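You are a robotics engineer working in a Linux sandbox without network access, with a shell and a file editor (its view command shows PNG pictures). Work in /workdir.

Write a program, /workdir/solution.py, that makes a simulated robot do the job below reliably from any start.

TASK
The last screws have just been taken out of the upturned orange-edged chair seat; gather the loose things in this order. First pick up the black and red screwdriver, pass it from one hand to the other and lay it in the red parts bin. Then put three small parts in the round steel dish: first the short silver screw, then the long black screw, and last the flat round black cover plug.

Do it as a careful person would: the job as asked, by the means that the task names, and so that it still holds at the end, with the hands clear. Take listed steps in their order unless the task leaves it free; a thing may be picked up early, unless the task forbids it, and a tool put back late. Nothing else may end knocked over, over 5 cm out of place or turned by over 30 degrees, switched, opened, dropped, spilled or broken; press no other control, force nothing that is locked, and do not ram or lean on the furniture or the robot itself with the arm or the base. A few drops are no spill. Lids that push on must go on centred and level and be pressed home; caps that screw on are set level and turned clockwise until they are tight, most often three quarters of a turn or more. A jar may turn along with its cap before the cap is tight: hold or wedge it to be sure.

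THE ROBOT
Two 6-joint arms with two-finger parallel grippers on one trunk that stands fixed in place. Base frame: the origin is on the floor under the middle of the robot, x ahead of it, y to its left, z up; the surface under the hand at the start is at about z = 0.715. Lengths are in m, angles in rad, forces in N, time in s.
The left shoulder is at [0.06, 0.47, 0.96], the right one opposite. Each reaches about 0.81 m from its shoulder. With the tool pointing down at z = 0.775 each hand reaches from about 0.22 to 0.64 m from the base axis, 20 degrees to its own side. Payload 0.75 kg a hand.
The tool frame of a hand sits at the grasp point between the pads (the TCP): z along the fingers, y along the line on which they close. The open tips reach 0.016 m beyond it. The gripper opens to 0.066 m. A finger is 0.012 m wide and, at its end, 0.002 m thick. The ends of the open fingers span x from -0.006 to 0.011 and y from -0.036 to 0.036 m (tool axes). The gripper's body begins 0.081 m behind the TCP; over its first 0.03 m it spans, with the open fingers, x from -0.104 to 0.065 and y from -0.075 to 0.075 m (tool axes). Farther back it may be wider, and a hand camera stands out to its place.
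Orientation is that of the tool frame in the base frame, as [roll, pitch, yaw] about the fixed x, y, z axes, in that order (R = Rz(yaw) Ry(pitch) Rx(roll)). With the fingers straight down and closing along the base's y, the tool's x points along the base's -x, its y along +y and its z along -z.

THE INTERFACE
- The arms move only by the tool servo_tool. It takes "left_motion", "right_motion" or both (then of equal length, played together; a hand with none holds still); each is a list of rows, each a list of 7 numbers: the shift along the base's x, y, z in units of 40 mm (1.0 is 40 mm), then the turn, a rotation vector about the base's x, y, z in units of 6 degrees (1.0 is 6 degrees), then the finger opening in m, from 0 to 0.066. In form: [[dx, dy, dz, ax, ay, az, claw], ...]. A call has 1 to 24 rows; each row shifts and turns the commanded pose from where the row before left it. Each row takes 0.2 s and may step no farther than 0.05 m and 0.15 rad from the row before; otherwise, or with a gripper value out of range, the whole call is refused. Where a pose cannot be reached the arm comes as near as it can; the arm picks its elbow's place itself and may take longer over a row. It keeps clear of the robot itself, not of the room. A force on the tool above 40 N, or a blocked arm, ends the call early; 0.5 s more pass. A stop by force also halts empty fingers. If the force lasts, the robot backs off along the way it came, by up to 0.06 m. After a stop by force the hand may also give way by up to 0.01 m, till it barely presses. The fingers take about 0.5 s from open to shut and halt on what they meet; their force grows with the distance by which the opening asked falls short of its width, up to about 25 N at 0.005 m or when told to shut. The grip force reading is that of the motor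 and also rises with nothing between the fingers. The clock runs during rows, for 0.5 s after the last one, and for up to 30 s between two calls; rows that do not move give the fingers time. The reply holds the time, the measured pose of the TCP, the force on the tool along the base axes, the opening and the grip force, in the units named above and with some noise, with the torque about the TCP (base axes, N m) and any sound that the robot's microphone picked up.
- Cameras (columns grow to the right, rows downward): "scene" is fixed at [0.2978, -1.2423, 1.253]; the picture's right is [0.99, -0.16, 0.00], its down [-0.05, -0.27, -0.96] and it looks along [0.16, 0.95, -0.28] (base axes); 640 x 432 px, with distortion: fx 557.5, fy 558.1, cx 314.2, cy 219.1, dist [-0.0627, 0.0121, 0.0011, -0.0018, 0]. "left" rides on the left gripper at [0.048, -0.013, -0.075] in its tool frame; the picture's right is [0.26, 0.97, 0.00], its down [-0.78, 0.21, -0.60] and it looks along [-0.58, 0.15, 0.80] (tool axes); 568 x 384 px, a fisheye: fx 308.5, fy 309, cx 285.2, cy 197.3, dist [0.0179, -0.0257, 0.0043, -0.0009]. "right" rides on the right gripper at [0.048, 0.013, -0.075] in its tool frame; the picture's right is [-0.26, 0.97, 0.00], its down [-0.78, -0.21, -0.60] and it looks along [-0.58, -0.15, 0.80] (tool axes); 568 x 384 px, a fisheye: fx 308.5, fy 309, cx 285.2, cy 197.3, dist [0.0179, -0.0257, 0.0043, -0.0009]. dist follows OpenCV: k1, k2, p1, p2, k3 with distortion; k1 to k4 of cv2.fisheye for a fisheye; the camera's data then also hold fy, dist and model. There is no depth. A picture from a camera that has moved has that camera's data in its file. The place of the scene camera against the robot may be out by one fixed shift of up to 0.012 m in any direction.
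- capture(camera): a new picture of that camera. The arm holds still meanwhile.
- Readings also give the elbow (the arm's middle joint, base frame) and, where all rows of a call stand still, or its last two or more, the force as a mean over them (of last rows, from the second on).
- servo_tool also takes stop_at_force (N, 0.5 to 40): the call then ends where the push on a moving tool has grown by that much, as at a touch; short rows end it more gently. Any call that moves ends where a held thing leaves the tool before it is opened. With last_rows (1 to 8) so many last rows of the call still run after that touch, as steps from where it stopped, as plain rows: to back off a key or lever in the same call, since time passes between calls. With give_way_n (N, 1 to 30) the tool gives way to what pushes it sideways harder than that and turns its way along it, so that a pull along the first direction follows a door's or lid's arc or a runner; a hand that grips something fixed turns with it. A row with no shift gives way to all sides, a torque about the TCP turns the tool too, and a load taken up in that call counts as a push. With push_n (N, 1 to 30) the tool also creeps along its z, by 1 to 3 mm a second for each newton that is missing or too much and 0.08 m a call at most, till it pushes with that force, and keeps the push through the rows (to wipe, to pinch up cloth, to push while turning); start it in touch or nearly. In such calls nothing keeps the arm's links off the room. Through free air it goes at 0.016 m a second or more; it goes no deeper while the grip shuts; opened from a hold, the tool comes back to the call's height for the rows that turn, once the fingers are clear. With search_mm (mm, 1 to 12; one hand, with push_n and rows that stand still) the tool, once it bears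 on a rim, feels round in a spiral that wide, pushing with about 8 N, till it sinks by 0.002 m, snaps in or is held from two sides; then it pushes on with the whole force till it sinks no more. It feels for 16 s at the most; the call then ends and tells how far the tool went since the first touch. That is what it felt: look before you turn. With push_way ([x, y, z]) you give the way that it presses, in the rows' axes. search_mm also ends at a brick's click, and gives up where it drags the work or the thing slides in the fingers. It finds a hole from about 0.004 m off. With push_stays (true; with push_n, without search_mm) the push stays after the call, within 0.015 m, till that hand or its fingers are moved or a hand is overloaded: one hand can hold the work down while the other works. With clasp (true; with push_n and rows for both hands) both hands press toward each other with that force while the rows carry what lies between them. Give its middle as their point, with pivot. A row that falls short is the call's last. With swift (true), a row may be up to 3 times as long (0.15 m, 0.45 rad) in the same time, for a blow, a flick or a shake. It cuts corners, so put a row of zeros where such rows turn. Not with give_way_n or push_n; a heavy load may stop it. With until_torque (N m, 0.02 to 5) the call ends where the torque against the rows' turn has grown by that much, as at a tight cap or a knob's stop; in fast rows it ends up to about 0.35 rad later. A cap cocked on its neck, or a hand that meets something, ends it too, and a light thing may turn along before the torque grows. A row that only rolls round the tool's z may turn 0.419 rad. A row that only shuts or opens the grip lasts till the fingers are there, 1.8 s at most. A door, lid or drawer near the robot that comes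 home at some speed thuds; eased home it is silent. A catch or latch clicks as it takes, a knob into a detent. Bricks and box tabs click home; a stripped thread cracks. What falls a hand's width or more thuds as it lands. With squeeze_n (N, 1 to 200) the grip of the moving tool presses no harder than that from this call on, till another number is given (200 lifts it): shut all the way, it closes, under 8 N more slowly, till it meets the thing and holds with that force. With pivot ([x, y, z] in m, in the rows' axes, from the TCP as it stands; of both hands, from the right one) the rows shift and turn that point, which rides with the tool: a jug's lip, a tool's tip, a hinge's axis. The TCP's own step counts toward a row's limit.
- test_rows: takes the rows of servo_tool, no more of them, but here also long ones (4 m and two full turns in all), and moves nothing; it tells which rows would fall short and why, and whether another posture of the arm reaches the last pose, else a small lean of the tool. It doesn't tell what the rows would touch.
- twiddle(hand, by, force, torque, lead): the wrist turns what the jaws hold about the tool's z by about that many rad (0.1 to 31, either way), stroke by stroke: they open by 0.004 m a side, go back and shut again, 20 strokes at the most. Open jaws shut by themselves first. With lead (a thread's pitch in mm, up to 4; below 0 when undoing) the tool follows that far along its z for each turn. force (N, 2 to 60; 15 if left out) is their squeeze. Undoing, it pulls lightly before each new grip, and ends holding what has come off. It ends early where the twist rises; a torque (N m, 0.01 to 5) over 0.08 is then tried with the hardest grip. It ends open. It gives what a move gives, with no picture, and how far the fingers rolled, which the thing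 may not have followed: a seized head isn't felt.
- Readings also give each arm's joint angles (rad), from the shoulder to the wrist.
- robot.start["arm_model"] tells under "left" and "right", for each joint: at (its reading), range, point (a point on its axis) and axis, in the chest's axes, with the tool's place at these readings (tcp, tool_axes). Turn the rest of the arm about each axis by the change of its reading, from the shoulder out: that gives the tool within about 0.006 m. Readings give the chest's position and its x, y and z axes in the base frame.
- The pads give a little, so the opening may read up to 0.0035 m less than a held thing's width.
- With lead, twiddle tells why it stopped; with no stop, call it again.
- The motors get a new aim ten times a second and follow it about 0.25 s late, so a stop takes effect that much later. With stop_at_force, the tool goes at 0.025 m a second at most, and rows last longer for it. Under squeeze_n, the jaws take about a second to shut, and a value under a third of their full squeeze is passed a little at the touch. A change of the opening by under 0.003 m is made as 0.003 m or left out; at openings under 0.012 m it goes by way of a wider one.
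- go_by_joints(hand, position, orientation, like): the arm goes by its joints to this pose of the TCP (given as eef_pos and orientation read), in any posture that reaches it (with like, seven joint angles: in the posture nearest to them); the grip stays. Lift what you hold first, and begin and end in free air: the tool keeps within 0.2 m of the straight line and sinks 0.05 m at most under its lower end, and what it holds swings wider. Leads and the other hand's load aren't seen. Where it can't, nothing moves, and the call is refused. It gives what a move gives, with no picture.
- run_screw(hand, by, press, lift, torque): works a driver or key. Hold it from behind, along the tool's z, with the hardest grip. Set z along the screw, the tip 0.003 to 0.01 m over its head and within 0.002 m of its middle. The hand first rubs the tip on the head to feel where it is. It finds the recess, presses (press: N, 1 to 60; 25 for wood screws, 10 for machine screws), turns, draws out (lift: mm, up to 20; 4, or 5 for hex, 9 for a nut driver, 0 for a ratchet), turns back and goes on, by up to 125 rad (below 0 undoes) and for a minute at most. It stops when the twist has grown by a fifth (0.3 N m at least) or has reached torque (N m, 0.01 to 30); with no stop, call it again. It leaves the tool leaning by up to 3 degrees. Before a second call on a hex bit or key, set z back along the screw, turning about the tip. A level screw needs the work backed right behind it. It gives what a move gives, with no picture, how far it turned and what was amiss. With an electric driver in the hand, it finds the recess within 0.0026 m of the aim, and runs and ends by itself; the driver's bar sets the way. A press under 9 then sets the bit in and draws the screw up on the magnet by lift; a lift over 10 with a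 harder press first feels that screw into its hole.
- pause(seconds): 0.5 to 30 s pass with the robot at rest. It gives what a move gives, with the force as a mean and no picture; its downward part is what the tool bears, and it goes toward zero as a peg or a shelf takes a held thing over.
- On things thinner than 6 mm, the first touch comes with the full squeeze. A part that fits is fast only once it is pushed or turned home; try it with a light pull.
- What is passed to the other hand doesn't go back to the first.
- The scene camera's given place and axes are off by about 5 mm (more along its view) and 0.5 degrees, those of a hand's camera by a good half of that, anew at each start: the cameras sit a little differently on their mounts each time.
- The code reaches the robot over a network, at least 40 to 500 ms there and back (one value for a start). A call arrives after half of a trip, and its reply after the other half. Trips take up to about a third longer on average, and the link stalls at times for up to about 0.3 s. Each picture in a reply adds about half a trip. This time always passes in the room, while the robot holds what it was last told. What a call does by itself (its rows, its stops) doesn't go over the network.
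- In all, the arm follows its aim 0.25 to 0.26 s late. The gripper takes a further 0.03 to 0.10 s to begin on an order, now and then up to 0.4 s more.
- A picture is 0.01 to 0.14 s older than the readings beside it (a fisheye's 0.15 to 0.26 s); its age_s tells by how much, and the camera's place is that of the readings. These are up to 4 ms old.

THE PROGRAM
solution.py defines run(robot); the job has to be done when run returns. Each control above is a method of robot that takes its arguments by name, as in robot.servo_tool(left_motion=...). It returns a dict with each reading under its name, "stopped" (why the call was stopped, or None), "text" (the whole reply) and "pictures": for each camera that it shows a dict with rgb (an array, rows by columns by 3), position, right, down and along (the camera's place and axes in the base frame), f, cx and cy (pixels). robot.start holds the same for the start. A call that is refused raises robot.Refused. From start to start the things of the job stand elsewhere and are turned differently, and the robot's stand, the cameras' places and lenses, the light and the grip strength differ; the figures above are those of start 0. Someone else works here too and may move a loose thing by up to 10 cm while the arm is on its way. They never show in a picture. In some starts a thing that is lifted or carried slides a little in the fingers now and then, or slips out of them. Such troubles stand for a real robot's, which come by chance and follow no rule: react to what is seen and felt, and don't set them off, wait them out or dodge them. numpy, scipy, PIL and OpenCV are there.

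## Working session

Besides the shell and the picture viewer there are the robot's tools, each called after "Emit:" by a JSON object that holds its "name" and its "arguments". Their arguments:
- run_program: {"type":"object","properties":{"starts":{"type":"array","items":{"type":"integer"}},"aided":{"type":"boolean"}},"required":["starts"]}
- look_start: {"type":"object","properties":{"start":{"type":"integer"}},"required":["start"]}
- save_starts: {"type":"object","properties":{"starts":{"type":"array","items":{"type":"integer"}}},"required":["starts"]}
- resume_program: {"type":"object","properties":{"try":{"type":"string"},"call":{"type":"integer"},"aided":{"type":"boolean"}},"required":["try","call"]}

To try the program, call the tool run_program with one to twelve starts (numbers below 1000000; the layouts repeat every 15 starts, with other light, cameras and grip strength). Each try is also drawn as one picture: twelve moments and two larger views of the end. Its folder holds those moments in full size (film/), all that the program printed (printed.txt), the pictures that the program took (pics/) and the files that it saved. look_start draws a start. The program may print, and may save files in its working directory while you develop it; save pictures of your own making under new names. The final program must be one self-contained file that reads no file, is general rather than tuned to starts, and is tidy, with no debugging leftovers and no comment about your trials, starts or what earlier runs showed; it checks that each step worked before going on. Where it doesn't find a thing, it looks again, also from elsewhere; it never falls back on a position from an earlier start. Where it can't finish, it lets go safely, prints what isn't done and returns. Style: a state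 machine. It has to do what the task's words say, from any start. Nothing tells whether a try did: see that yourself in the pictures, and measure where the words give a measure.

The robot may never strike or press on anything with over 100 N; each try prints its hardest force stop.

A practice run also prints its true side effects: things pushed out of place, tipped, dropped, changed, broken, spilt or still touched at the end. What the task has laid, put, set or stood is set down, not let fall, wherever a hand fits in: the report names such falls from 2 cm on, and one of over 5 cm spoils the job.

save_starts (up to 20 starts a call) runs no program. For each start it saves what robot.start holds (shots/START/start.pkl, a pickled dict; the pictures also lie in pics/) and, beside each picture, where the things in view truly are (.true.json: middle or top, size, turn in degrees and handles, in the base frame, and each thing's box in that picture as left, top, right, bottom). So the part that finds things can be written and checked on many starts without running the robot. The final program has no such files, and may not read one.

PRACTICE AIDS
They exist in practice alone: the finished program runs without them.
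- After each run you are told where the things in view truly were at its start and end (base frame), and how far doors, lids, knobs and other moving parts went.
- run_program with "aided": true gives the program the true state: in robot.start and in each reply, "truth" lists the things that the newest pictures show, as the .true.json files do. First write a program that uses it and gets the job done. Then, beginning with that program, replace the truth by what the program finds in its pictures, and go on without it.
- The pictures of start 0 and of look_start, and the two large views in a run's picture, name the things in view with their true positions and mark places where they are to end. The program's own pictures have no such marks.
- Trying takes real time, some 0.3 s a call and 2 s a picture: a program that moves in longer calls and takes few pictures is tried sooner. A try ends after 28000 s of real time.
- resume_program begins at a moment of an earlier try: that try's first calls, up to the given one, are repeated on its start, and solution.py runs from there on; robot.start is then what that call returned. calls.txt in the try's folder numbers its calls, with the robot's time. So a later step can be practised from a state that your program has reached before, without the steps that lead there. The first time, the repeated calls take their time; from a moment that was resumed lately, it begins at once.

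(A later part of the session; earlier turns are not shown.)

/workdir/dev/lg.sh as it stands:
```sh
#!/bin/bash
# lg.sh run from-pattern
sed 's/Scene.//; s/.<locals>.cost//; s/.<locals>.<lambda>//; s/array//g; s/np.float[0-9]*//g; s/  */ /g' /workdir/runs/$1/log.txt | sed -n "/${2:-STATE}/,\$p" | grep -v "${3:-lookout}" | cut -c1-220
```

```bash
cd /workdir/dev; cat parts/40_things.py
```

```text
# ---------------------------------------------------------------- the dish and the bin

def polish(score, start, steps):
    """The parameters near `start` with the highest score."""
    simplex = start + np.vstack([np.zeros(len(steps)), np.diag(steps)])
    return minimize(lambda values: -score(values), start, method="Nelder-Mead",
                    options={"initial_simplex": simplex, "xatol": 3e-4, "fatol": 1.0, "maxfev": 250}).x


class Dish(namedtuple("Dish", "place score")):
    name = "steel dish"
    RIM, FLOOR, TOP, FLOOR_Z = 0.061, 0.045, TABLE_Z + 0.023, TABLE_Z + 0.002
    PITCH = 0.001

    @classmethod
    def sightings(cls, view, seat, known=None):
        """A circle of the rim's size where grey steel gives way to yellow wood; less will do at the known place."""
        sheet = view.sheet(view.target(TABLE_Z), 0.36, 0.0015, cls.TOP, coarsest=0.004)
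        _, red, yellow = tints(sheet.rgb, 1.3)
        seen = morph(sheet.seen & seat.surface(view, sheet, 0.0) & (red < 0.6), cv2.MORPH_ERODE, 2)
        slopes = np.dstack(np.gradient(yellow))
        slopes *= (seen / np.hypot(length(slopes), 0.012))[..., None]
        offsets = np.dstack(np.mgrid[-45:46, -45:46]) * sheet.pitch
        ring = np.exp(-((length(offsets) - cls.RIM) / sheet.pitch) ** 2)

        def round_rim(image, weights):
            return cv2.filter2D(image, -1, ring * weights / ring.sum(), borderType=cv2.BORDER_CONSTANT)

        outward = sum(round_rim(slopes[..., k], offsets[..., k] / cls.RIM) for k in (0, 1))
        scores = outward / (round_rim(1.0 * seen, 0.8) + 0.2)
        if known:
            scores += 0.12 * (length((sheet.places() - known.place)[..., :2]) < 0.01)
        _, best, _, spot = cv2.minMaxLoc(scores)
        return [cls(at_height(sheet.place(spot), cls.FLOOR_Z), best)] if best > 0.6 else []

    def contents(self, view):
        """The spots of the floor that something covers, one for each square of PITCH, from the dish's middle."""
        sheet = view.sheet(self.place, self.RIM, self.PITCH, self.FLOOR_Z)
        offsets = sheet.places() - self.place
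        floor = sheet.seen & (length(offsets) < self.FLOOR - 0.003)
        rgb = np.where(floor[..., None], sheet.rgb, np.median(sheet.rgb[floor], axis=0)).astype(np.uint8)
        marks = np.abs(tints(rgb, 0.7)[0] - tints(cv2.medianBlur(rgb, 45))[0]) > 0.25
        DBG.append((sheet.rgb,morph(morph(marks, cv2.MORPH_CLOSE, 3), cv2.MORPH_OPEN, 2)))  #DBG
        return offsets[morph(morph(marks, cv2.MORPH_CLOSE, 3), cv2.MORPH_OPEN, 2)]

    def distance(self, points):
        """Distance to the sloping wall."""
        offset = np.c_[length((points - self.place)[:, :2]) - self.FLOOR, points[:, 2] - self.FLOOR_Z]
        wall = np.array([self.RIM - self.FLOOR, self.TOP - self.FLOOR_Z])
        return length(offset - np.clip(offset @ wall / (wall @ wall), 0, 1)[:, None] * wall)


class Bin(namedtuple("Bin", "frame score")):
    name = "parts bin"
    HEIGHT, FLOOR_Z = 0.125, TABLE_Z + 0.003
    # Opposite corners of the two sides, the back, the low front and the ledge inside the back.
    WALLS = np.array([[(-0.075, -0.1175, 0), (-0.070, 0.1175, 0.125)], [(0.070, -0.1175, 0), (0.075, 0.1175, 0.125)],
                      [(-0.075, 0.113, 0), (0.075, 0.1175, 0.125)], [(-0.075, -0.1175, 0), (0.075, -0.110, 0.068)],
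                      [(-0.075, 0.102, 0.105), (0.075, 0.1175, 0.125)]])
    # The inner top edges of the front, the back and the sides: bearing and distance from the middle, and height.
    EDGES = [(-np.pi / 2, 0.110, 0.068), (np.pi / 2, 0.102, 0.125), (0.0, 0.07, 0.125), (np.pi, 0.07, 0.125)]
    FLOOR = np.array([(-0.075, -0.1175, 0), (0.075, 0.1175, 0.003)])
    OUTLINES = np.array([list(itertools.product(*np.linspace(*box, 5).T)) for box in [*WALLS[:4], FLOOR]])

    @property
    def place(self):
        return self.frame.p

    @classmethod
    def find(cls, views, seat):
        """Fits the bin's outline to the red in all these views at once."""
        maps, spots = [], []
        for view in views:
            kinds, clear = colours(view.rgb), view.clear() > 0
            rows, columns = np.nonzero(morph(kinds.red & clear, cv2.MORPH_OPEN, 6)[::4, ::4])
            places = view.slide_to(view.camera.p + view.rays(4.0 * np.c_[columns, rows]), TABLE_Z + 0.06)
            places = places[(seat.beyond(places) > 0) & (length(places - view.camera.p) < 0.7)]
            if len(places) > 60:
                spots.append(places)
                maps.append((view, ((2.0 * kinds.red - 1) * (clear & ~kinds.orange))[::2, ::2].copy()))
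        if not maps:
            return None

        def placed(values, share=0.0):
            return cls(Pose(at_height(values, TABLE_Z), rot_z(values[2])), share)

        def score(values):
            return sum(evidence[placed(values).cover(view, cls.OUTLINES)].sum() for view, evidence in maps)

        middle = np.median(np.vstack(spots), axis=0)[:2]
        best = max((polish(score, np.r_[middle, yaw], (0.03, 0.03, 0.3)) for yaw in np.arange(4) * np.pi / 4),
                   key=score)
        best = max((polish(score, best + [0, 0, yaw], (0.01, 0.01, 0.1)) for yaw in np.arange(4) * np.pi / 2),
                   key=score)
        share = score(best) / sum((evidence > 0).sum() for _, evidence in maps)
        return placed(best, share) if share > 0.55 else None

    def cover(self, view, solids):
        """Mask, at half the picture's size, of these convex solids in the bin's frame."""
        mask = np.zeros(view.rgb[::2, ::2, 0].shape, np.uint8)
        for pixels in view.project(self.frame.out(solids)):
            cv2.fillConvexPoly(mask, cv2.convexHull((pixels * 8).astype(np.int32)), 1, shift=4)
        return mask > 0

    def holds_handle(self, view):
        """Whether a black thing of some size shows against the red inside, which tinges it."""
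        inside = self.cover(view, self.OUTLINES) & self.cover(view, at_height(self.OUTLINES[-1:], self.HEIGHT))
        inside = morph(inside & (view.clear()[::2, ::2] > 0), cv2.MORPH_ERODE, 5)
        light, red, yellow = (tint[::2, ::2] for tint in tints(view.rgb))
        black = (red < 0.6 * np.median(red[inside])) & (yellow < 0.2) & (light < np.median(light[inside]) + 0.2)
        area = morph(black & inside, cv2.MORPH_OPEN, 1).sum() * (2 * length(self.place - view.camera.p) / view.focal[0]) ** 2
        LOG('handle area',round(1e6*area))  #DBG
        return area > 500e-6

    def distance(self, points):
        offset = np.abs(self.frame.into(points)[:, None] - self.WALLS.mean(1)) - np.ptp(self.WALLS, axis=1) / 2
        return length(np.maximum(offset, 0)).min(1)

    @staticmethod
    def has_moved(before, after):
        """Whether broad, full red and wood have changed places between two pictures of the fixed camera."""
        changed = sum(morph(bulk(colours(one).red & (tints(one)[1] > 0.7), 5) & colours(other).wood, cv2.MORPH_OPEN, 1).sum()
                      for one, other in ((before, after), (after, before)))
        LOG('bin change',changed)  #DBG
        return changed > 300


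# ---------------------------------------------------------------- the screwdriver

class Driver(namedtuple("Driver", "butt axis score")):
    name = "screwdriver"
    LENGTH, BELLY, NECK, BALANCE, BUTT_HEIGHT, DIP = 0.234, 0.045, 0.122, 0.08, 0.017, 0.06
    STATIONS = np.array([0.016, 0.036, 0.056, 0.076, 0.096, 0.118, 0.136, 0.15, 0.165, 0.18, 0.195, 0.213, 0.231])
    RADII = np.array([0.0165, 0.0155, 0.0155, 0.014, 0.012, 0.012, 0.005, *[0.003] * 6])

    def at(self, station):
        return self.butt + np.multiply.outer(station, self.axis)

    @property
    def place(self):
        return self.at(self.LENGTH / 2)

    def carried(self, pose):
        return self._replace(butt=pose.out(self.butt), axis=pose.R @ self.axis)

    def spheres(self):
        return np.c_[self.at(self.STATIONS), self.RADII]

    def distance(self, points):
        return (cdist(points, self.at(self.STATIONS)) - self.RADII).min(1)

    @classmethod
    def lying(cls, x, y, heading, ground):
        """At rest, with the middle of its red inlays at x, y."""
        axis = (rot_z(heading) @ rot_y(cls.DIP))[:, 0]
        return cls(at_height([x, y] - 0.067 * axis[:2], ground + cls.BUTT_HEIGHT), axis, 0.0)

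    @staticmethod
    def evidence(view):
        light, red, yellow = tints(view.rgb, 0.8)
        return np.clip((red - 1.5 * np.maximum(yellow, 0) - 0.1) / 0.3, 0, 1), light - 2 * yellow, view.clear()

    def likeness(self, view, evidence):
        """How well the red inlays and the bright shaft show where this pose puts them, each up to 1."""
        redness, shine, clear = evidence
        across = unit(np.cross(self.axis, view.camera.p - self.butt))
        facing = np.cross(across, self.axis)

        def probe(image, stations, sideways, lift):
            pixels = view.project(self.at(stations)[:, None] + np.outer(sideways, across) + np.outer(lift, facing))
            return sample(image, pixels), sample(clear, pixels)

        def red_in(stations, sideways, lift=0.0):
            values, seen = probe(redness, stations, sideways, lift)
            return (values * seen).sum() / (seen.sum() + 0.1 * seen.size)

        sine, cosine = np.sin(np.linspace(-1.1, 1.1, 13)), np.cos(np.linspace(-1.1, 1.1, 13))
        inlays = (2.0 * red_in(np.linspace(0.034, 0.100, 24), 0.014 * sine, 0.014 * cosine)
                  - red_in(np.r_[0.018:0.031:5j, 0.104:0.118:5j], 0.012 * sine, 0.012 * cosine)
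                  - 2.0 * red_in(np.linspace(0.02, 0.12, 20), [-0.023, -0.018, 0.018, 0.023])
                  + 0.2 * red_in(np.linspace(0.1255, 0.1285, 3), 0.008 * sine, 0.008 * cosine))
        values, seen = probe(shine, np.linspace(0.131, 0.219, 30), [-0.008, -0.001, 0.001, 0.008], 0.0)
        ridge = np.tanh((values[:, 1:3].mean(1) - values[:, [0, 3]].max(1)) / 0.5)
        seen = seen.all(1)
        return np.array([inlays, np.maximum(ridge, -0.1) @ seen / (seen.sum() + 5)])

    def seen_again(self, view, normal):
        """The pose near this one that the view shows, or None; along `normal` it is the least in doubt."""
        across = unit(np.cross(self.axis, view.camera.p - self.butt))
        evidence, sideways = self.evidence(view), unit(across - 0.8 * (across @ normal) * normal)

        def moved(along, aside, angle):
            axis = unit(self.axis + angle * sideways)
            return Driver(self.at(0.1 + along) + aside * sideways - 0.1 * axis, axis, 0.0)

        def score(values):
            return moved(*values).likeness(view, evidence).sum() - length(values * np.array([1, 1, 0.1]))

        guesses = sorted(itertools.product(np.linspace(-0.024, 0.024, 5), np.linspace(-0.032, 0.032, 17),
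                                           np.linspace(-0.4, 0.4, 17)), key=score)
        best = max((polish(score, np.array(guess), (0.004, 0.002, 0.02)) for guess in guesses[-3:]), key=score)
        LOG('seen_again',best*1000,moved(*best).likeness(view, evidence))  #DBG
        return moved(*best) if (moved(*best).likeness(view, evidence) > [0.1, 0.35]).all() else None

    def between_fingers(self, pose):
        """This pose in the frame of a hand whose fingers have drawn it to their middle."""
        held = self.carried(pose.inverse())
        return Driver(held.butt * [1, 0, 1], unit(held.axis * [1, 0, 1]), 0.0)

    def sagged(self, angle):
        """This pose in the hand after the heavy handle has swung down between the pads."""
        return self.carried(Pose.holding(PADS, PADS, rot_y(np.sign(self.axis[0]) * angle)))

    def sag_in(self, view):
        """By what angle the hand's own camera shows the black handle to have swung down from this pose."""
        light, red, yellow = tints(view.rgb)
        black = morph((red < 0.6) & (yellow < 0.2) & (light < np.log(140)), cv2.MORPH_CLOSE, 4)
        evidence = (black - 0.5) * view.clear(of_load=False)
        stations = np.linspace(self.STATIONS[0], self.NECK - 0.004, 24)

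        def score(values):
            angle, askew, slide = values
            local = view.arm.mount.into(self.sagged(angle).at(stations + slide) + np.outer(stations - self.NECK, [0, askew, 0]))
            radii = view.focal[0] * np.interp(stations, self.STATIONS, self.RADII) / length(local)
            mask = np.zeros(black.shape, np.uint8)
            for (column, row), radius in zip(16 * view.lens(local), 16 * radii):
                cv2.circle(mask, (int(column), int(row)), int(radius), 1, -1, shift=4)
            return evidence[mask > 0].sum() - 100 * abs(angle) - 2e4 * abs(slide)

        guess = max(itertools.product(np.arange(0, 1.2, 0.05), np.linspace(-0.09, 0.09, 7), [0.0]), key=score)
        DBG.append((evidence,polish(score, np.array(guess), (0.05, 0.02, 0.002)),[round(max(score((a,k,0)) for k in np.linspace(-.09,.09,7))) for a in np.arange(-0.2,1,0.1)]))  #DBG
        return max(polish(score, np.array(guess), (0.05, 0.02, 0.002))[0], 0.0)

    @classmethod
    def sightings(cls, view, seat):
        found, evidence = [], cls.evidence(view)
        for ground in (SEAT_Z, TABLE_Z):
            sheet = view.sheet(view.target(ground), 0.33, 0.0015, ground + 0.025)
            _, red, yellow = tints(sheet.rgb, 0.6)
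            inlays = (red - 1.5 * np.maximum(yellow, 0) > 0.25) & sheet.seen & seat.surface(view, sheet, 0.005)
            _, _, stats, middles = cv2.connectedComponentsWithStats(morph(inlays, cv2.MORPH_CLOSE, 5).astype(np.uint8))
            areas = stats[:, cv2.CC_STAT_AREA] * sheet.pitch ** 2

            def score(values):
                return cls.lying(*values, ground).likeness(view, evidence).sum()

            for x, y, _ in sheet.place(middles[(areas > 250e-6) & (areas < 4000e-6)]):
                guesses = sorted(([x, y, heading] for heading in np.radians(np.arange(0, 360, 1.5))), key=score)
                best = max((polish(score, np.array(guess), (0.004, 0.004, 0.02)) for guess in guesses[-2:]), key=score)
                driver = cls.lying(*best, ground)
                likeness = driver.likeness(view, evidence)
                if likeness.min() > 0.35 and likeness.mean() > 0.6 and seat.ground(driver.at(cls.BALANCE)) == ground:
                    found.append(driver._replace(score=likeness.mean()))
        return found


# ---------------------------------------------------------------- the small parts

class Sighting(namedtuple("Sighting", "places axes scores ground")):
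    """A small part as seen: its place, its axis and a score for each way that it might rest."""

    @property
    def score(self):
        return self.scores.max()

    @property
    def place(self):
        return self.places[self.scores.argmax()]

    @property
    def axis(self):
        return self.axes[self.scores.argmax()]

    def joined(self, other):
        """Two views agree on the place only for the right way of resting."""
        discord = (length(self.places - other.places) / 0.008) ** 2
        return self._replace(places=(self.places + other.places) / 2, scores=(self.scores + other.scores) / 2 - discord)


def neighbours(mask, middle):
    """The patches of a mask other than the one that fills most of its middle."""
    _, labels = cv2.connectedComponents(morph(mask, cv2.MORPH_CLOSE, 2).astype(np.uint8))
    own = 1 + np.bincount(labels[middle], minlength=2)[1:].argmax()
    return morph((labels > 0) & (labels != own), cv2.MORPH_DILATE, 1)


class Part(namedtuple("Part", "name finish head thick shank long")):
    """A round head (radius, thickness) with a shank (radius) that ends `long` from the head's top.

    Its place is the middle of the head, and its axis points from there along the shank.
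    """

    # Least and most by which a finish differs from the ground in brightness, redness and yellowness.
    TINTS = {("silver", SEAT_Z): [(0.3, -0.07, -0.07), (1.5, 0.07, 0.1)],
             ("bronzed", SEAT_Z): [(-1.2, 0.05, 0.03), (-0.05, 0.22, 0.17)],
             ("silver", TABLE_Z): [(-0.6, -0.15, -0.35), (0.8, 0.03, -0.045)],
             ("bronzed", TABLE_Z): [(-1.8, -0.03, -0.3), (-0.4, 0.15, 0.0)],
             ("black", TABLE_Z): [(-1.4, -0.15, -0.4), (-0.15, 0.0, -0.1)]}
    PITCH, HALF, REACH = 0.0007, 42, 20

    @property
    def area(self):
        return np.pi * self.head ** 2

    def spheres(self, place, axis):
        """Balls (x, y, z, radius) that cover it, with a little to spare."""
        stations = [0.0, max(self.long - self.thick / 2 - self.shank, 0.0)]
        return np.c_[place + np.outer(stations, axis), [self.head + 0.003, self.shank + 0.003]]

    def handhold(self, found):
        """The point to pinch, the fingertips' height over the ground, and the heading to pinch across."""
        if abs(found.axis[2]) < 0.9:
            return found.place, 0.0015, bearing(found.axis)
        return at_height(found.place, found.ground + self.long - 0.002), self.thick + 0.0022, None

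    def postures(self):
        """The ways it can rest: the height of its place, and its axis."""
        yield self.thick / 2, UP
        yield self.long - self.thick / 2, -UP
        if self.long > 2 * self.head:
            dip = np.arctan2(self.head - self.shank, self.long - self.thick)
            for heading in np.radians(np.arange(0, 360, 10)):
                yield self.head * np.cos(dip), (rot_z(heading) @ rot_y(dip))[:, 0]

    def silhouette(self, view, sheet, place, axis):
        across = unit(np.cross(axis, [0.6, 0.0, 0.8] if abs(axis[2]) > 0.9 else UP))
        angles = np.linspace(0, 2 * np.pi, 20, endpoint=False)
        ring = np.outer(np.cos(angles), across) + np.outer(np.sin(angles), np.cross(axis, across))
        mask = np.zeros((2 * self.HALF + 1,) * 2, np.uint8)
        for radius, end in ((self.head, self.thick / 2), (self.shank, self.long - self.thick / 2)):
            points = np.vstack([place + radius * ring + along * axis for along in (-self.thick / 4, end)])
            pixels = sheet.pixel(view.slide_to(points, sheet.z)) - sheet.pixel(view.slide_to(place, sheet.z))
            cv2.fillConvexPoly(mask, cv2.convexHull(((pixels + self.HALF) * 16).astype(np.int32)), 1, shift=4)
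        return cv2.GaussianBlur(mask.astype(np.float32), (0, 0), 0.7)

    def evidence(self, difference, kinds, ground):
        """How much each pixel looks like this part rather than like the ground, from 0 to 1."""
        light, red, yellow = difference
        grey = (-yellow - 0.05) / 0.08
        if ground == SEAT_Z and self.finish == "silver":
            likeness = (light - 0.1) / 0.25
        elif ground == SEAT_Z:
            likeness = np.maximum((red + yellow - 0.04) / 0.1, (-light - 0.25) / 0.35)
        elif self.finish == "bronzed":
            likeness = (-light - 0.35) / 0.3
        elif self.finish == "silver":
            likeness = np.maximum(grey, np.minimum(cv2.dilate(grey, disc(4)), (-light - 0.15) / 0.2))
        else:
            likeness = np.minimum(grey, (-light - 0.05) / 0.15)
        if ground == TABLE_Z:
            likeness[bulk(kinds.dark, 0.016 / self.PITCH)] = 0
        return np.clip(likeness, 0, 1).astype(np.float32)

    def sightings(self, view, seat):
        found = []
        for ground in (z for z in (SEAT_Z, TABLE_Z) if (self.finish, z) in self.TINTS):
            sheet = view.sheet(view.target(ground), 0.26, self.PITCH, ground + 0.006, coarsest=0.002)
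            small = cv2.medianBlur(cv2.resize(sheet.rgb, None, fx=0.25, fy=0.25, interpolation=cv2.INTER_AREA), 21)
            difference = np.subtract(tints(sheet.rgb, 0.7), tints(cv2.resize(small, sheet.seen.shape)))
            blobs = morph(self.evidence(difference, colours(sheet.rgb), ground) > 0.5, cv2.MORPH_CLOSE, 2)
            blobs = morph(blobs, cv2.MORPH_OPEN, 0.6 * self.shank / sheet.pitch)
            usable = morph(sheet.seen, cv2.MORPH_ERODE, 14) & seat.surface(view, sheet, 0.004)
            _, _, stats, middles = cv2.connectedComponentsWithStats(blobs.astype(np.uint8))
            sizes = stats[:, cv2.CC_STAT_AREA] * sheet.pitch ** 2 / self.area
            found += [self.examine(view, sheet, middle, ground) for middle in middles[(sizes > 0.3) & (sizes < 4)]
                      if usable[int(middle[1]), int(middle[0])]]
        return [sighting for sighting in found if sighting and sighting.score > 0.66]

    def examine(self, view, sheet, middle, ground):
        """Tests one blob for the right surroundings, tint and shape."""
        half = self.HALF + self.REACH
        window = cv2.getRectSubPix(sheet.rgb, (2 * half + 1,) * 2, tuple(middle))
        radius = length(np.dstack(np.mgrid[-half:half + 1, -half:half + 1])) * sheet.pitch
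        around, kinds = np.abs(radius - 0.022) < 0.005, colours(window)
        bare = around & (kinds.dark if ground == SEAT_Z else kinds.wood | kinds.glare)
        if bare.sum() < 0.45 * around.sum():
            return None
        tint = np.array(tints(window, 0.7))
        difference = tint - np.median(tint[:, bare], axis=1)[:, None, None]
        evidence = self.evidence(difference, kinds, ground) * ((radius < 0.024) & (tint[1] < 0.4))
        evidence[neighbours(evidence > 0.5, radius < self.head)] *= 0.25
        mean = (difference * evidence).sum((1, 2)) / (evidence.sum() + 1)
        least, most = self.TINTS[self.finish, ground]
        is_ring = evidence[radius < 0.003].mean() < evidence[np.abs(radius - 0.0068) < 0.001].mean() - 0.3
        if is_ring or (mean < least).any() or (mean > most).any():
            DBG.append((Sighting(np.array([sheet.place(middle)]),np.array([UP]),np.array([-1.0-is_ring]),ground), window[20:-20,20:-20], evidence[20:-20,20:-20], mean))  #DBG
            return None
        evidence, fits = cv2.morphologyEx(evidence, cv2.MORPH_CLOSE, disc(3)), []
        for height, axis in self.postures():
            mask = self.silhouette(view, sheet, view.slide_to(sheet.place(middle), ground + height), axis)
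            _, shared, _, spot = cv2.minMaxLoc(cv2.matchTemplate(evidence, mask, cv2.TM_CCORR))
            fits.append((view.slide_to(sheet.place(middle + spot - self.REACH), ground + height), axis,
                         2 * shared / ((mask ** 2).sum() + (evidence ** 2).sum())))
        DBG.append((Sighting(*map(np.array, zip(*fits)), ground), window[20:-20,20:-20], evidence[20:-20,20:-20], mean))  #DBG
        return Sighting(*map(np.array, zip(*fits)), ground)


DBG=[]  #DBG
SHORT_SCREW = Part("short silver screw", "silver", head=0.0068, thick=0.004, shank=0.0028, long=0.016)
LONG_SCREW = Part("long black screw", "bronzed", head=0.007, thick=0.004, shank=0.003, long=0.024)
PLUG = Part("cover plug", "black", head=0.011, thick=0.0025, shank=0.008, long=0.009)
```

```bash
cd /workdir/dev; cat dbg.py ed.py load.py; cat t27.py; ls ../runs | tail -30
```

```text
import pickle as _pk, time as _tm, traceback as _tb
np.set_printoptions(precision=4, suppress=True, linewidth=200)
_F = {}
def LOG(*a):
    if 'f' not in _F: _F['f'] = open('log.txt', 'w')
    print(f"[{_F.get('n',0)} {_F.get('t',0):.0f}]", *a, file=_F['f'], flush=True)
def SNAP(job, tag):
    if not SNAPS: return
    r = job.robot.capture(camera='scene')
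    name = {'screwdriver': 'cross-head screwdriver', 'short silver screw': 'short screw', 'long black screw': 'long screw', 'cover plug': 'cover plug'}[job.todo[0].name]
    T = [(t['centre'], t['yaw'], t['tilt'], t['foot_top_z']) for t in r.get('truth', []) if t['name'] == name]
    ex = ''
    if isinstance(job.held, Driver):
        d = job.held.carried(job.arm.pose); ex = (d.place, round(np.degrees(bearing(d.axis))), round(np.degrees(np.arcsin(d.axis[2]))))
    LOG('SNAP', tag, 'tcp', job.arm.pose.p, 'gap', job.arm.gap, 'true', T, 'believed', ex)
class _Spy:
    def __init__(s, robot): s.r, s.start, s.Refused = robot, robot.start, robot.Refused
    def __getattr__(s, k):
        def call(**kw):
            r = getattr(s.r, k)(**kw); _F['n'] = _F.get('n', 0) + 1; _F['t'] = r.get('time', _F.get('t', 0))
            if k == 'servo_tool':
                side = 'left' if 'left_motion' in kw else 'right'
                extra = [l for l in r['text'].split('\n') if l and not l.startswith(('left_', 'right_', 'time', 'chest'))]
                _F.setdefault('calls', []).append((_F['n'], side, kw, {a: b for a, b in r.items() if a not in ('pictures',)}))
                if r['stopped'] or any(w in ' '.join(extra) for w in ('reach', 'ound', 'thud')): LOG('!!', r['stopped'], extra, r[side + '_contact_force'])
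            return r
        return call
def run(robot):
    _F.clear()
    job = Job(_Spy(robot)); t = _tm.process_time()
    try: job.run()
    except SystemExit: pass
    except Exception: LOG(_tb.format_exc()); print(_tb.format_exc()[-600:])
    LOG('END cpu', round(_tm.process_time() - t), [(a.error * 1000).round(1) for a in job.arms])
    views = job.calibration.views if job.calibration else []
    _pk.dump(dict(start=robot.start, calls=_F.get('calls'), arms={a.side: (a.error, tuple(a.mount)) for a in job.arms},
                  views=[(v.arm.side, {k: (tuple(x) if k == 'camera' else x) for k, x in v.__dict__.items() if k not in ('arm', 'patterns')}) for v in views]), open('dump.pkl', 'wb'))
import glob
def sub(n,*pairs):
    p=glob.glob(f'/workdir/dev/parts/{n}*.py')[0]; s=open(p).read()
    for a,b in zip(pairs[::2],pairs[1::2]):
        assert s.count(a)>=1,('missing',a)
        s=s.replace(a,b)
    open(p,'w').write(s)
def between(n,a,b,new):
    p=glob.glob(f'/workdir/dev/parts/{n}*.py')[0]; s=open(p).read()
    i=s.index(a); j=s.index(b,i+1) if b else len(s)
    open(p,'w').write(s[:i]+new+s[j:])
import sys,glob,pickle,types,time
sys.path.insert(0,'/workdir/dev')
from util import montage
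import numpy as np, cv2
np.set_printoptions(precision=4,suppress=True,linewidth=200)
def build(upto='99'):
    src=''.join(open(f).read() for f in sorted(glob.glob('/workdir/dev/parts/*.py')) if f.split('/')[-1][:2]<=upto)
    open('/workdir/dev/built.py','w').write(src)
    return src
build()
import built as S
class Fake:
    def __init__(s,start): s.start=start
def load(path):
    start,log=pickle.load(open(path,'rb'))
    rb=Fake(start); arms={k:S.Arm(rb,k) for k in ('left','right')}
    views=[]
    for tag,side,gap,pic,T in log:
        arms[side].gap=gap; v=S.View(arms[side],pic); v.tag=tag; v.T=T; views.append(v)
    return start,arms,views
def run_views(run):
    d=pickle.load(open(f'/workdir/runs/{run}/dump.pkl','rb')); rb=Fake(d['start']); arms={k:S.Arm(rb,k) for k in ('left','right')}
    for k,(e,m) in d['arms'].items(): arms[k].error=e; arms[k].mount=S.Pose(*m)
    views=[]
    for side,dd in d['views']:
        v=S.View.__new__(S.View); v.__dict__.update(dd); v.camera=S.Pose(*dd['camera']); v.arm=arms[side]; v.patterns={}; views.append(v)
    if int(run[:3])<=20:
        for a in arms.values():
            g=S.white_balance([v.rgb for v in views[:11] if v.arm is a])
            for v in views:
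                if v.arm is a: v.rgb=S.recoloured(v.rgb,g)
    return arms,views,S.Seat(views[:11])
from load import *
from built import *
from truth import truth
import built
last={}
built.LOG=lambda *a: last.update(v=a)
for run,s in (('019_start10',10),('019_start12',12)):
    arms,views,seat=run_views(run); R=arms['right']; T=truth(s)
    sc=Scene(); sc.seat=seat; sc.dish=Dish(at_height(T['parts dish']['centre'],Dish.FLOOR_Z),1)
    print(run,seat.outline.min(0),R.error[:6], R.highest,R.lowest)
    c=np.array(T['cover plug']['centre'])
    for dx,dy in [(0,0),(-0.01,0),(0.02,0),(0,0.05),(0.02,0.05),(0,0.1),(0.02,0.1),(0,-0.1),(0,-0.2)]:
        p=np.array([c[0]+dx,c[1]+dy,TABLE_Z+0.00125]); f=Sighting(np.array([p]),np.array([UP]),np.array([1.]),TABLE_Z); t=time.time()
        out=[]
        for a in (R,arms['left']):
            pose=sc.pinch(a,TABLE_Z,*PLUG.handhold(f)); out.append((last['v'][2],last['v'][3], pose and round(sc.clearance(hand_spheres(pose,0.038)[72:])*1000)))
        print(p[:2],'seat %.3f'%seat.beyond(p),out,round(time.time()-t,1))
014_start1
014_start9
015_start1
015_start9
016_start9
017_start0
017_start1
017_start2
017_start3
018_start0
018_start4
018_start5
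018_start6
018_start7
018_start8
019_start10
019_start11
019_start12
019_start13
019_start14
019_start20
019_start21
019_start9
020_start12
021_start11
021_start25
021_start27
021_start36
022_start27
023_start27
```

```bash
cd /workdir/dev; export OMP_NUM_THREADS=1; for r in ../runs/01[789]_* ../runs/021_*; do echo -n "$(basename $r): "; grep "cheapest Scene.pinch" $r/log.txt | sed 's/.*cost //; s/\] [0-9]*$/]/; s/  */ /g' | tr '\n' ';'; echo; done; cat t35.py; sed -n 1,200p parts/20_view.py | grep -n "def clear" -A22; grep -n "def add" -A25 parts/30_calib.py
```

```text
017_start0: 0.42 [0.477 0.5 ];36.64 [-0.002 0.72 ];0.0 [-0.045 -0.004];
017_start1: 0.35 [0.414 0.5 ];78.8 [0. 0.72];0.0 [-0.03 0.007];0.0 [ 0.055 -0.005];0.77 [-0.732 0.655];0.01 [-0.468 -0.047];
017_start2: 0.29 [0.552 0.491];0.36 [-0.023 0.558];0.07 [-0.901 0.176];0.0 [-0.077 0.004];
017_start3: 6.92 [0.271 0.5 ];0.11 [0.545 0.299];0.1 [0.533 0.283];14.7 [0. 0.72];0.0 [0.001 0.006];0.0 [-0.007 0.046];0.39 [-0.762 0.523];0.0 [ 0.038 -0.015];
018_start0: 0.42 [0.48 0.499];39.3 [-0. 0.72];0.0 [-0.014 0.33 ];0.0 [-0.005 -0.002];0.48 [-0.756 0.565];0.0 [-0.014 0.008];
018_start4: 0.35 [0.572 0.499];0.32 [-0.017 0.532];0.27 [ 2.199 -0.144];0.0 [0.003 0.004];
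018_start5: 0.42 [0.585 0.5 ];
018_start6: 199.63 [0.122 0.5 ];0.53 [0.402 0.649];0.85 [-1.138 0.5 ];
018_start7: 0.13 [0.426 0.341];71.35 [0. 0.72];0.0 [-0.019 0.058];0.01 [-0.351 0.063];0.75 [-0.782 0.628];0.01 [-0.277 -0.038];
018_start8: 3.5 [0.367 0.5 ];0.09 [0.534 0.274];0.08 [0.498 0.265];40.67 [-0.003 0.72 ];0.0 [-0.01 0.006];0.0 [0.058 0.005];0.47 [-0.747 0.564];0.0 [-0.021 -0.008];
019_start10: 0.06 [0.385 0.222];153.48 [0. 0.72];0.0 [ 0.016 -0.001];0.0 [-0.033 -0.006];3.81 [-0.692 0.72 ];0.03 [0.776 0.003];0.05 [ 0.978 -0.005];0.12 [1.227 0.216];0.12 [1.221 0.214];0.12 [1.225 0.216];0.12 [1.225 0.216];
019_start11: 0.09 [0.431 0.288];63.67 [-0.002 0.72 ];0.0 [0.022 0.141];
019_start12: 0.03 [0.458 0.142];52.64 [0. 0.72];0.0 [-0.006 0.014];0.0 [0.001 0.004];0.58 [-0.86 0.56];0.24 [-1.418 -0.161];0.24 [-1.424 -0.166];0.24 [-1.417 -0.163];0.24 [-1.415 -0.163];
019_start13: 0.05 [0.44 0.208];59.98 [-0.002 0.72 ];0.0 [-0.002 0.124];0.0 [ 0.026 -0.003];0.62 [-0.829 0.582];0.0 [0.022 0.062];
019_start14: 67.26 [0.291 0.5 ];0.29 [0.643 0.496];0.13 [0.695 0.316];0.33 [0.011 0.541];0.07 [-0.79 0.178];0.0 [-0.024 0.006];
019_start20: 0.42 [0.58 0.499];0.32 [0.567 0.499];0.22 [-0.048 0.471];0.04 [-0.879 0.059];0.07 [-1.089 0.121];
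019_start21: 199.95 [0.122 0.5 ];0.53 [0.406 0.649];0.81 [ 2.013 -0.499];
019_start9: 172.24 [0.126 0.5 ];0.82 [0.734 0.737];0.82 [-2.026 -0.5 ];0.03 [-0.05 0.179];0.03 [-0.707 -0.003];0.0 [ 0.05 -0.017];
021_start11: 0.1 [0.425 0.292];65.04 [-0.002 0.72 ];0.0 [0.007 0.137];0.0 [-0.005 0.005];0.67 [-0.8 0.605];0.0 [0.011 0.011];
021_start25: 0.06 [0.381 0.223];153.78 [0. 0.72];0.0 [0.021 0.08 ];0.1 [-1.4 0.044];3.93 [-0.689 0.72 ];0.03 [0.779 0.112];0.04 [0.867 0.046];0.16 [-0.941 -0.333];0.0 [-0.002 0.003];
021_start27: 0.03 [0.447 0.144];53.62 [0. 0.72];0.0 [-0.027 0.22 ];0.0 [0.008 0. ];0.57 [-0.857 0.555];1.55 [-2.032 -0.55 ];35.92 [0.998 0.462];0.2 [ 1.129 -0.139];0.0 [-0.017 -0. ];
021_start36: 199.9 [0.122 0.5 ];0.53 [0.405 0.649];0.76 [ 2.024 -0.499];234.52 [0. 0.72];0.0 [-0.018 0.151];0.0 [ 0.202 -0.005];66.07 [-0.201 0.72 ];0.26 [0.603 0.455];0.32 [1.468 0.103];0.0 [ 0.021 -0.004];
from load import *
from built import *
import copy
from PIL import Image
V=pickle.load(open('held.pkl','rb')); ims=[];lab=[]
v=copy.copy([v for r,v in V if r=='021_start27'][0]); v.rgb=np.array(Image.open('/workdir/runs/023_start27/pics/075_right.png').convert('RGB')); V.append(('over',v))
for run,v in V:
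    ax=unit(v.load[-1,:3]-v.load[0,:3]); d=Driver(v.load[0,:3]-0.016*ax,ax,0); t=time.time()
    a=d.sag_in(v); e,p,sc=DBG[-1]; b=d.sagged(-0.35).sag_in(v)-0.35
    print(run,'tilt %.2f'%np.arctan2(-ax[2],ax[0]),p.round(3),round(b,2),np.array(sc)-max(sc))
    im=v.rgb.copy(); im[e>0]+=np.uint8([0,0,80])
    for b in d.sagged(a).spheres()[[0,3,5,-1]]:
        l=v.arm.mount.into(b[:3]); cv2.circle(im,tuple(v.lens(l).astype(int)),int(b[3]/length(l)*308),(0,255,0),1)
    ims.append(cv2.resize(im[:,130:440],None,fx=0.7,fy=0.7,interpolation=cv2.INTER_AREA)); lab.append(run)
montage(ims,9,'m.png',lab)
82:    def clear(self, of_load=True):
83-        """Mask of the pixels that the hand's own fingers and their load leave free."""
84-        mask = np.ones(self.rgb.shape[:2], np.uint8)
85-        rings = np.array([[(x, y, z) for x in (x0, x1) for y in np.linspace(y0, y1, 4)]
86-                          for z, x0, x1, y0, y1 in self.FINGER_SECTIONS])
87-        for side, k in itertools.product((-1, 1), range(len(rings) - 1)):
88-            piece = finger_points(rings[k:k + 2].reshape(-1, 3), side, self.gap)
89-            self.paint_hull(mask, self.arm.mount.into(piece), 0)
90-        corners = 0.8 * np.array(list(itertools.product((-1, 1), repeat=3)))
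91-        for k in range(len(self.load) if of_load else 0):
92-            piece = np.vstack([ball[:3] + ball[3] * corners for ball in self.load[k:k + 2]])
93-            self.paint_hull(mask, self.arm.mount.into(piece), 0)
94-        return cv2.erode(mask, np.ones((7, 7)), borderValue=0)
95-
96-    def sheet(self, middle, half, pitch, z, coarsest=0.003):
97-        """The square round `middle` as it would look from above if it all lay at the height z."""
98-        corner = np.asarray(middle[:2]) - half
99-        steps = np.arange(int(2 * half / pitch) + 1, dtype=np.float32) * pitch
100-        local = self.camera.into(at_height(corner + np.dstack(np.meshgrid(steps, steps)), z))
101-        pixels = self.lens(local).astype(np.float32)
102-        grain = (local ** 2).sum(-1) / max(self.camera.p[2] - z, 1e-3) / self.focal[0]
103-        seen = (cv2.remap(self.clear(), pixels, None, cv2.INTER_NEAREST) > 0) & (grain < coarsest)
104-        smooth = cv2.GaussianBlur(self.rgb, (0, 0), max(0.4 * pitch / grain.min(), 0.3))
60:    def add(self, view, seat):
61-        """Ties a new view to the ones taken before."""
62-        self.describe(view, seat, 0.0011)
63-        nearest = np.argsort([length(other.camera.p - view.camera.p) for other in self.views])
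64-        self.views.append(view)
65-        for other in [*nearest[:5], *nearest[5:20:3]]:
66-            self.match((len(self.views) - 1, other), 0.008)
67-        self.solve((3, 1, 1))
68-
69-    @staticmethod
70-    def describe(view, seat, pitch):
71-        """Keeps the fine pattern of each plane, as drawn with the present idea of the camera's pose."""
72-        for z in (SEAT_Z, TABLE_Z):
73-            sheet = view.sheet(np.round(view.target(z) / pitch) * pitch, pitch * 240, pitch, z, coarsest=2.4 * pitch)
74-            flat = morph(morph(colours(sheet.rgb).wood, cv2.MORPH_OPEN, 0.015 / pitch), cv2.MORPH_CLOSE, 2)
75-            mask = sheet.seen & (flat == (z == TABLE_Z)) & seat.surface(view, sheet)
76-            weight, light = mask.astype(np.float32), tints(sheet.rgb)[0]
77-            mean, share = (cv2.GaussianBlur(image, (0, 0), 5) for image in (light * weight, weight))
78-            pattern = np.tanh((light - mean / (share + 1e-6)) / 0.08) * weight
79-            view.patterns[z] = sheet._replace(rgb=pattern, seen=mask), view.camera
80-
81-    def match(self, pair, slack):
82-        half = self.PATCH
83-        for z in (SEAT_Z, TABLE_Z):
84-            (first, camera_a), (second, camera_b) = (self.views[k].patterns[z] for k in pair)
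85-            shift = np.c_[np.eye(2), np.round(first.pixel(second.corner))]
```

```bash
cd /workdir/dev; ./lg.sh 021_start27 "STATE hand_over" "lookout\|dish" | cut -c1-170 | head -150
```

```text
[37 92] STATE hand_over
[37 92] cheapest neck_grip 0.01 [ 0.225 0.078 0.009 0.196 0.062 0.118 0.001 -0.133] 8176
[37 92] cheapest meeting 0.29 [ 0.401 0.116 0.858 3.306 -0.036 -0.065 -1.883] 4606
[37 92] meet a.joints [ 0.47 0.52 1.79 1.39 0.61 -0.45] [ 0.95 0.86 1.23 1.3 0.46 -0.23]
[41 134] seen_again [ 3.1151 4.4223 23.2547] [0.7331 0.56 ]
[42 138] approach 0.03 [ 0.6 0.4 -1.9]
[43 140] approach 0.01 [-1. 0.4 0.4]
[44 142] approach 0.0 [ 0.7 -0.7 -0.8]
[45 146] gap right 0.0246
[47 152] STATE lay_driver
[51 163] bin (([ 0.6065, -0.2691, 0.715 ]), (-170.9473124212485), (0.8956738472494215))
[52 163] cheapest plan_laying 0.0 [1.006 0.01 0.156 0.022 0.02 0. 0.262] 5194
[55 195] bin change 0
[56 198] rest [ 0.6198 -0.2964 0.7922] [-79.6772 34.8363]
[57 202] release err [ 4.2393 -0.9126 9.7545]
[59 207] STATE check_driver
[61 212] bin (([ 0.5947, -0.2353, 0.715 ]), (-168.30152355921172), (0.9236382322713258))
[61 212] handle area 2400
[61 212] STATE find_part
[64 220] sight [(([0.3683, 0.2006, 0.797 ]), ([0., 0., 1.]), (0.95))]
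[66 223] sight [(([0.3715, 0.2043, 0.797 ]), ([0., 0., 1.]), (0.95))]
[66 223] joined [0.3697 0.2022 0.809 ] [-0. -0. -1.] 0.915156263441654
[66 223] STATE pick_part
[66 223] cheapest pinch 53.62 [0. 0.72] 728
[66 223] cheapest relay 0.06 [ 0.33 -0.034 0.217 0.23 ] 1344
[66 223] cheapest pinch 0.0 [-0.027 0.22 ] 196
[68 228] shift [ 0.0804 -0.2983 0. ] 1
[69 231] approach 0.03 [ 1.1 -0.2 5. ]
[70 234] approach 0.01 [-1.5 1.1 -1.4]
[71 235] approach 0.0 [-0.6 0.2 -0.1]
[72 239] gap left 0.0125
[73 241] STATE bring_nearer
[75 245] room 0.07659617
[78 251] release err [-0.3416 -0.7507 -0.3178]
[80 256] STATE find_part
[84 268] sight [(([ 0.3321, -0.0374, 0.717 ]), ([0., 0., 1.]), (0.96))]
[86 272] sight [(([ 0.3303, -0.0379, 0.729 ]), ([-0., -0., -1.]), (0.97))]
[86 272] joined [ 0.3301 -0.0379 0.729 ] [-0. -0. -1.] 0.9610412157836066
[86 272] STATE pick_part
[86 272] cheapest pinch 0.0 [0.008 0. ] 252
[88 275] shift [0.7093 0.044 0. ] 1
[89 278] approach 0.03 [-0.1 0.9 4.7]
[90 281] approach 0.01 [ 0.2 -0.5 -0. ]
[91 283] approach 0.0 [-1.3 -0.7 -1.9]
[92 284] approach + [1.4 1. 0.4]
[93 287] gap right 0.0122
[94 289] STATE lay_part
[99 299] release err [0.5312 0.1761 0.2664]
[101 303] STATE check_part
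[103 306] contents 0 62 62
[103 306] STATE find_part
[105 311] sight [(([0.3803, 0.0811, 0.8019]), ([ 0.98, 0. , -0.2 ]), (0.95))]
[107 314] sight [(([0.3801, 0.0786, 0.8019]), ([ 0.97, 0.17, -0.2 ]), (0.94))]
[107 314] joined [0.3802 0.0809 0.8019] [ 0.9806 0. -0.1961] 0.9360203058902792
[107 314] STATE pick_part
[107 314] cheapest pinch 0.57 [-0.857 0.555] 336
[109 320] shift [-2.2088 0.1501 0. ] 1
[110 324] approach 0.03 [-0. -0.3 0.4]
[111 326] approach 0.01 [0.2 1.5 0.6]
[112 327] approach 0.0 [-0.3 -1.3 0.5]
[113 330] gap right 0.0125
[114 332] STATE lay_part
[120 346] release err [-0.35 -0.3515 0.3166]
[122 351] STATE check_part
[125 358] contents 62 253 189
[125 358] STATE find_part
[127 363] sight [(([0.2303, 0.0518, 0.7162]), ([0., 0., 1.]), (0.99))]
[129 367] sight [(([0.2304, 0.0518, 0.7162]), ([0., 0., 1.]), (0.98))]
[129 367] joined [0.2304 0.0518 0.7162] [0. 0. 1.] 0.9845712661262612
[129 367] STATE pick_part
[129 367] cheapest pinch 1.55 [-2.032 -0.55 ] 644
[131 374] shift [ 0.0992 -0.6133 0. ] 1
[132 377] approach 0.03 [-1.2 -2.5 -1.7]
[133 379] approach 0.01 [1.3 1.8 0.9]
[134 381] approach 0.0 [3.8 1.1 6.6]
[135 382] approach + [3.6 1.4 6.6]
[136 384] approach + [3.9 2.6 6.4]
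[137 386] approach + [3.9 3.5 6.2]
[138 387] TROUBLE the right hand stays 8 mm off its aim
[138 387] STATE recover
[139 389] STATE find_part
[142 396] sight [(([0.2373, 0.1186, 0.7162]), ([0., 0., 1.]), (0.96))]
[144 400] sight [(([0.2373, 0.1184, 0.7162]), ([0., 0., 1.]), (0.97))]
[144 400] joined [0.2373 0.1185 0.7162] [0. 0. 1.] 0.9655849149721226
[144 400] STATE pick_part
[144 400] cheapest pinch 35.92 [0.998 0.462] 700
[144 400] cheapest relay 0.05 [ 0.33 -0.033 0.204 0.223] 1344
[144 400] cheapest pinch 0.2 [ 1.129 -0.139] 504
[148 416] shift [ 0.4213 -0.4243 0. ] 1
[149 419] approach 0.03 [-0.1 0.3 0.1]
[150 421] approach 0.01 [-0.5 -0. -0. ]
[151 423] approach 0.0 [-0.6 1. -0.7]
[152 427] gap left 0.0147
[153 429] STATE bring_nearer
[155 433] room 0.07638425
[158 440] release err [ 0.3012 -0.4453 1.3068]
[160 446] STATE find_part
[164 458] sight [(([ 0.3268, -0.034 , 0.7162]), ([0., 0., 1.]), (0.96)), (([ 0.1817, -0.0092, 0.7228]), ([-0., -0., -1.]), (0.72))]
[166 461] sight [(([ 0.3268, -0.0337, 0.7162]), ([0., 0., 1.]), (0.95))]
[166 461] joined [ 0.3268 -0.0339 0.7162] [0. 0. 1.] 0.9525593230130738
[166 461] STATE pick_part
[166 461] cheapest pinch 0.0 [-0.017 -0. ] 252
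[168 465] shift [0.1208 0.0745 0. ] 1
[169 468] approach 0.03 [-0.9 -1.2 -1.1]
[170 470] approach 0.01 [-1.1 -1.2 -1. ]
[171 472] approach 0.0 [-0. -0.2 -0. ]
[172 476] gap right 0.0144
[173 477] STATE lay_part
[178 488] release err [-0.0126 0.3802 0.1681]
[180 492] STATE check_part
[182 495] contents 253 645 402
[182 495] STATE finish
[183 500] END cpu 123 [([ 4.8, 0.8, -4.2, -10.4, -16.1, -7.7, -3.2, 3.5, -0. , 4.7, 3.7, -0.5, -1.3]), ([-32.4, -8.9, 7.7, 100.7, 2.7, -49.7, 3.2, -3.5, -0.7, 0.5, 0.5, -
```

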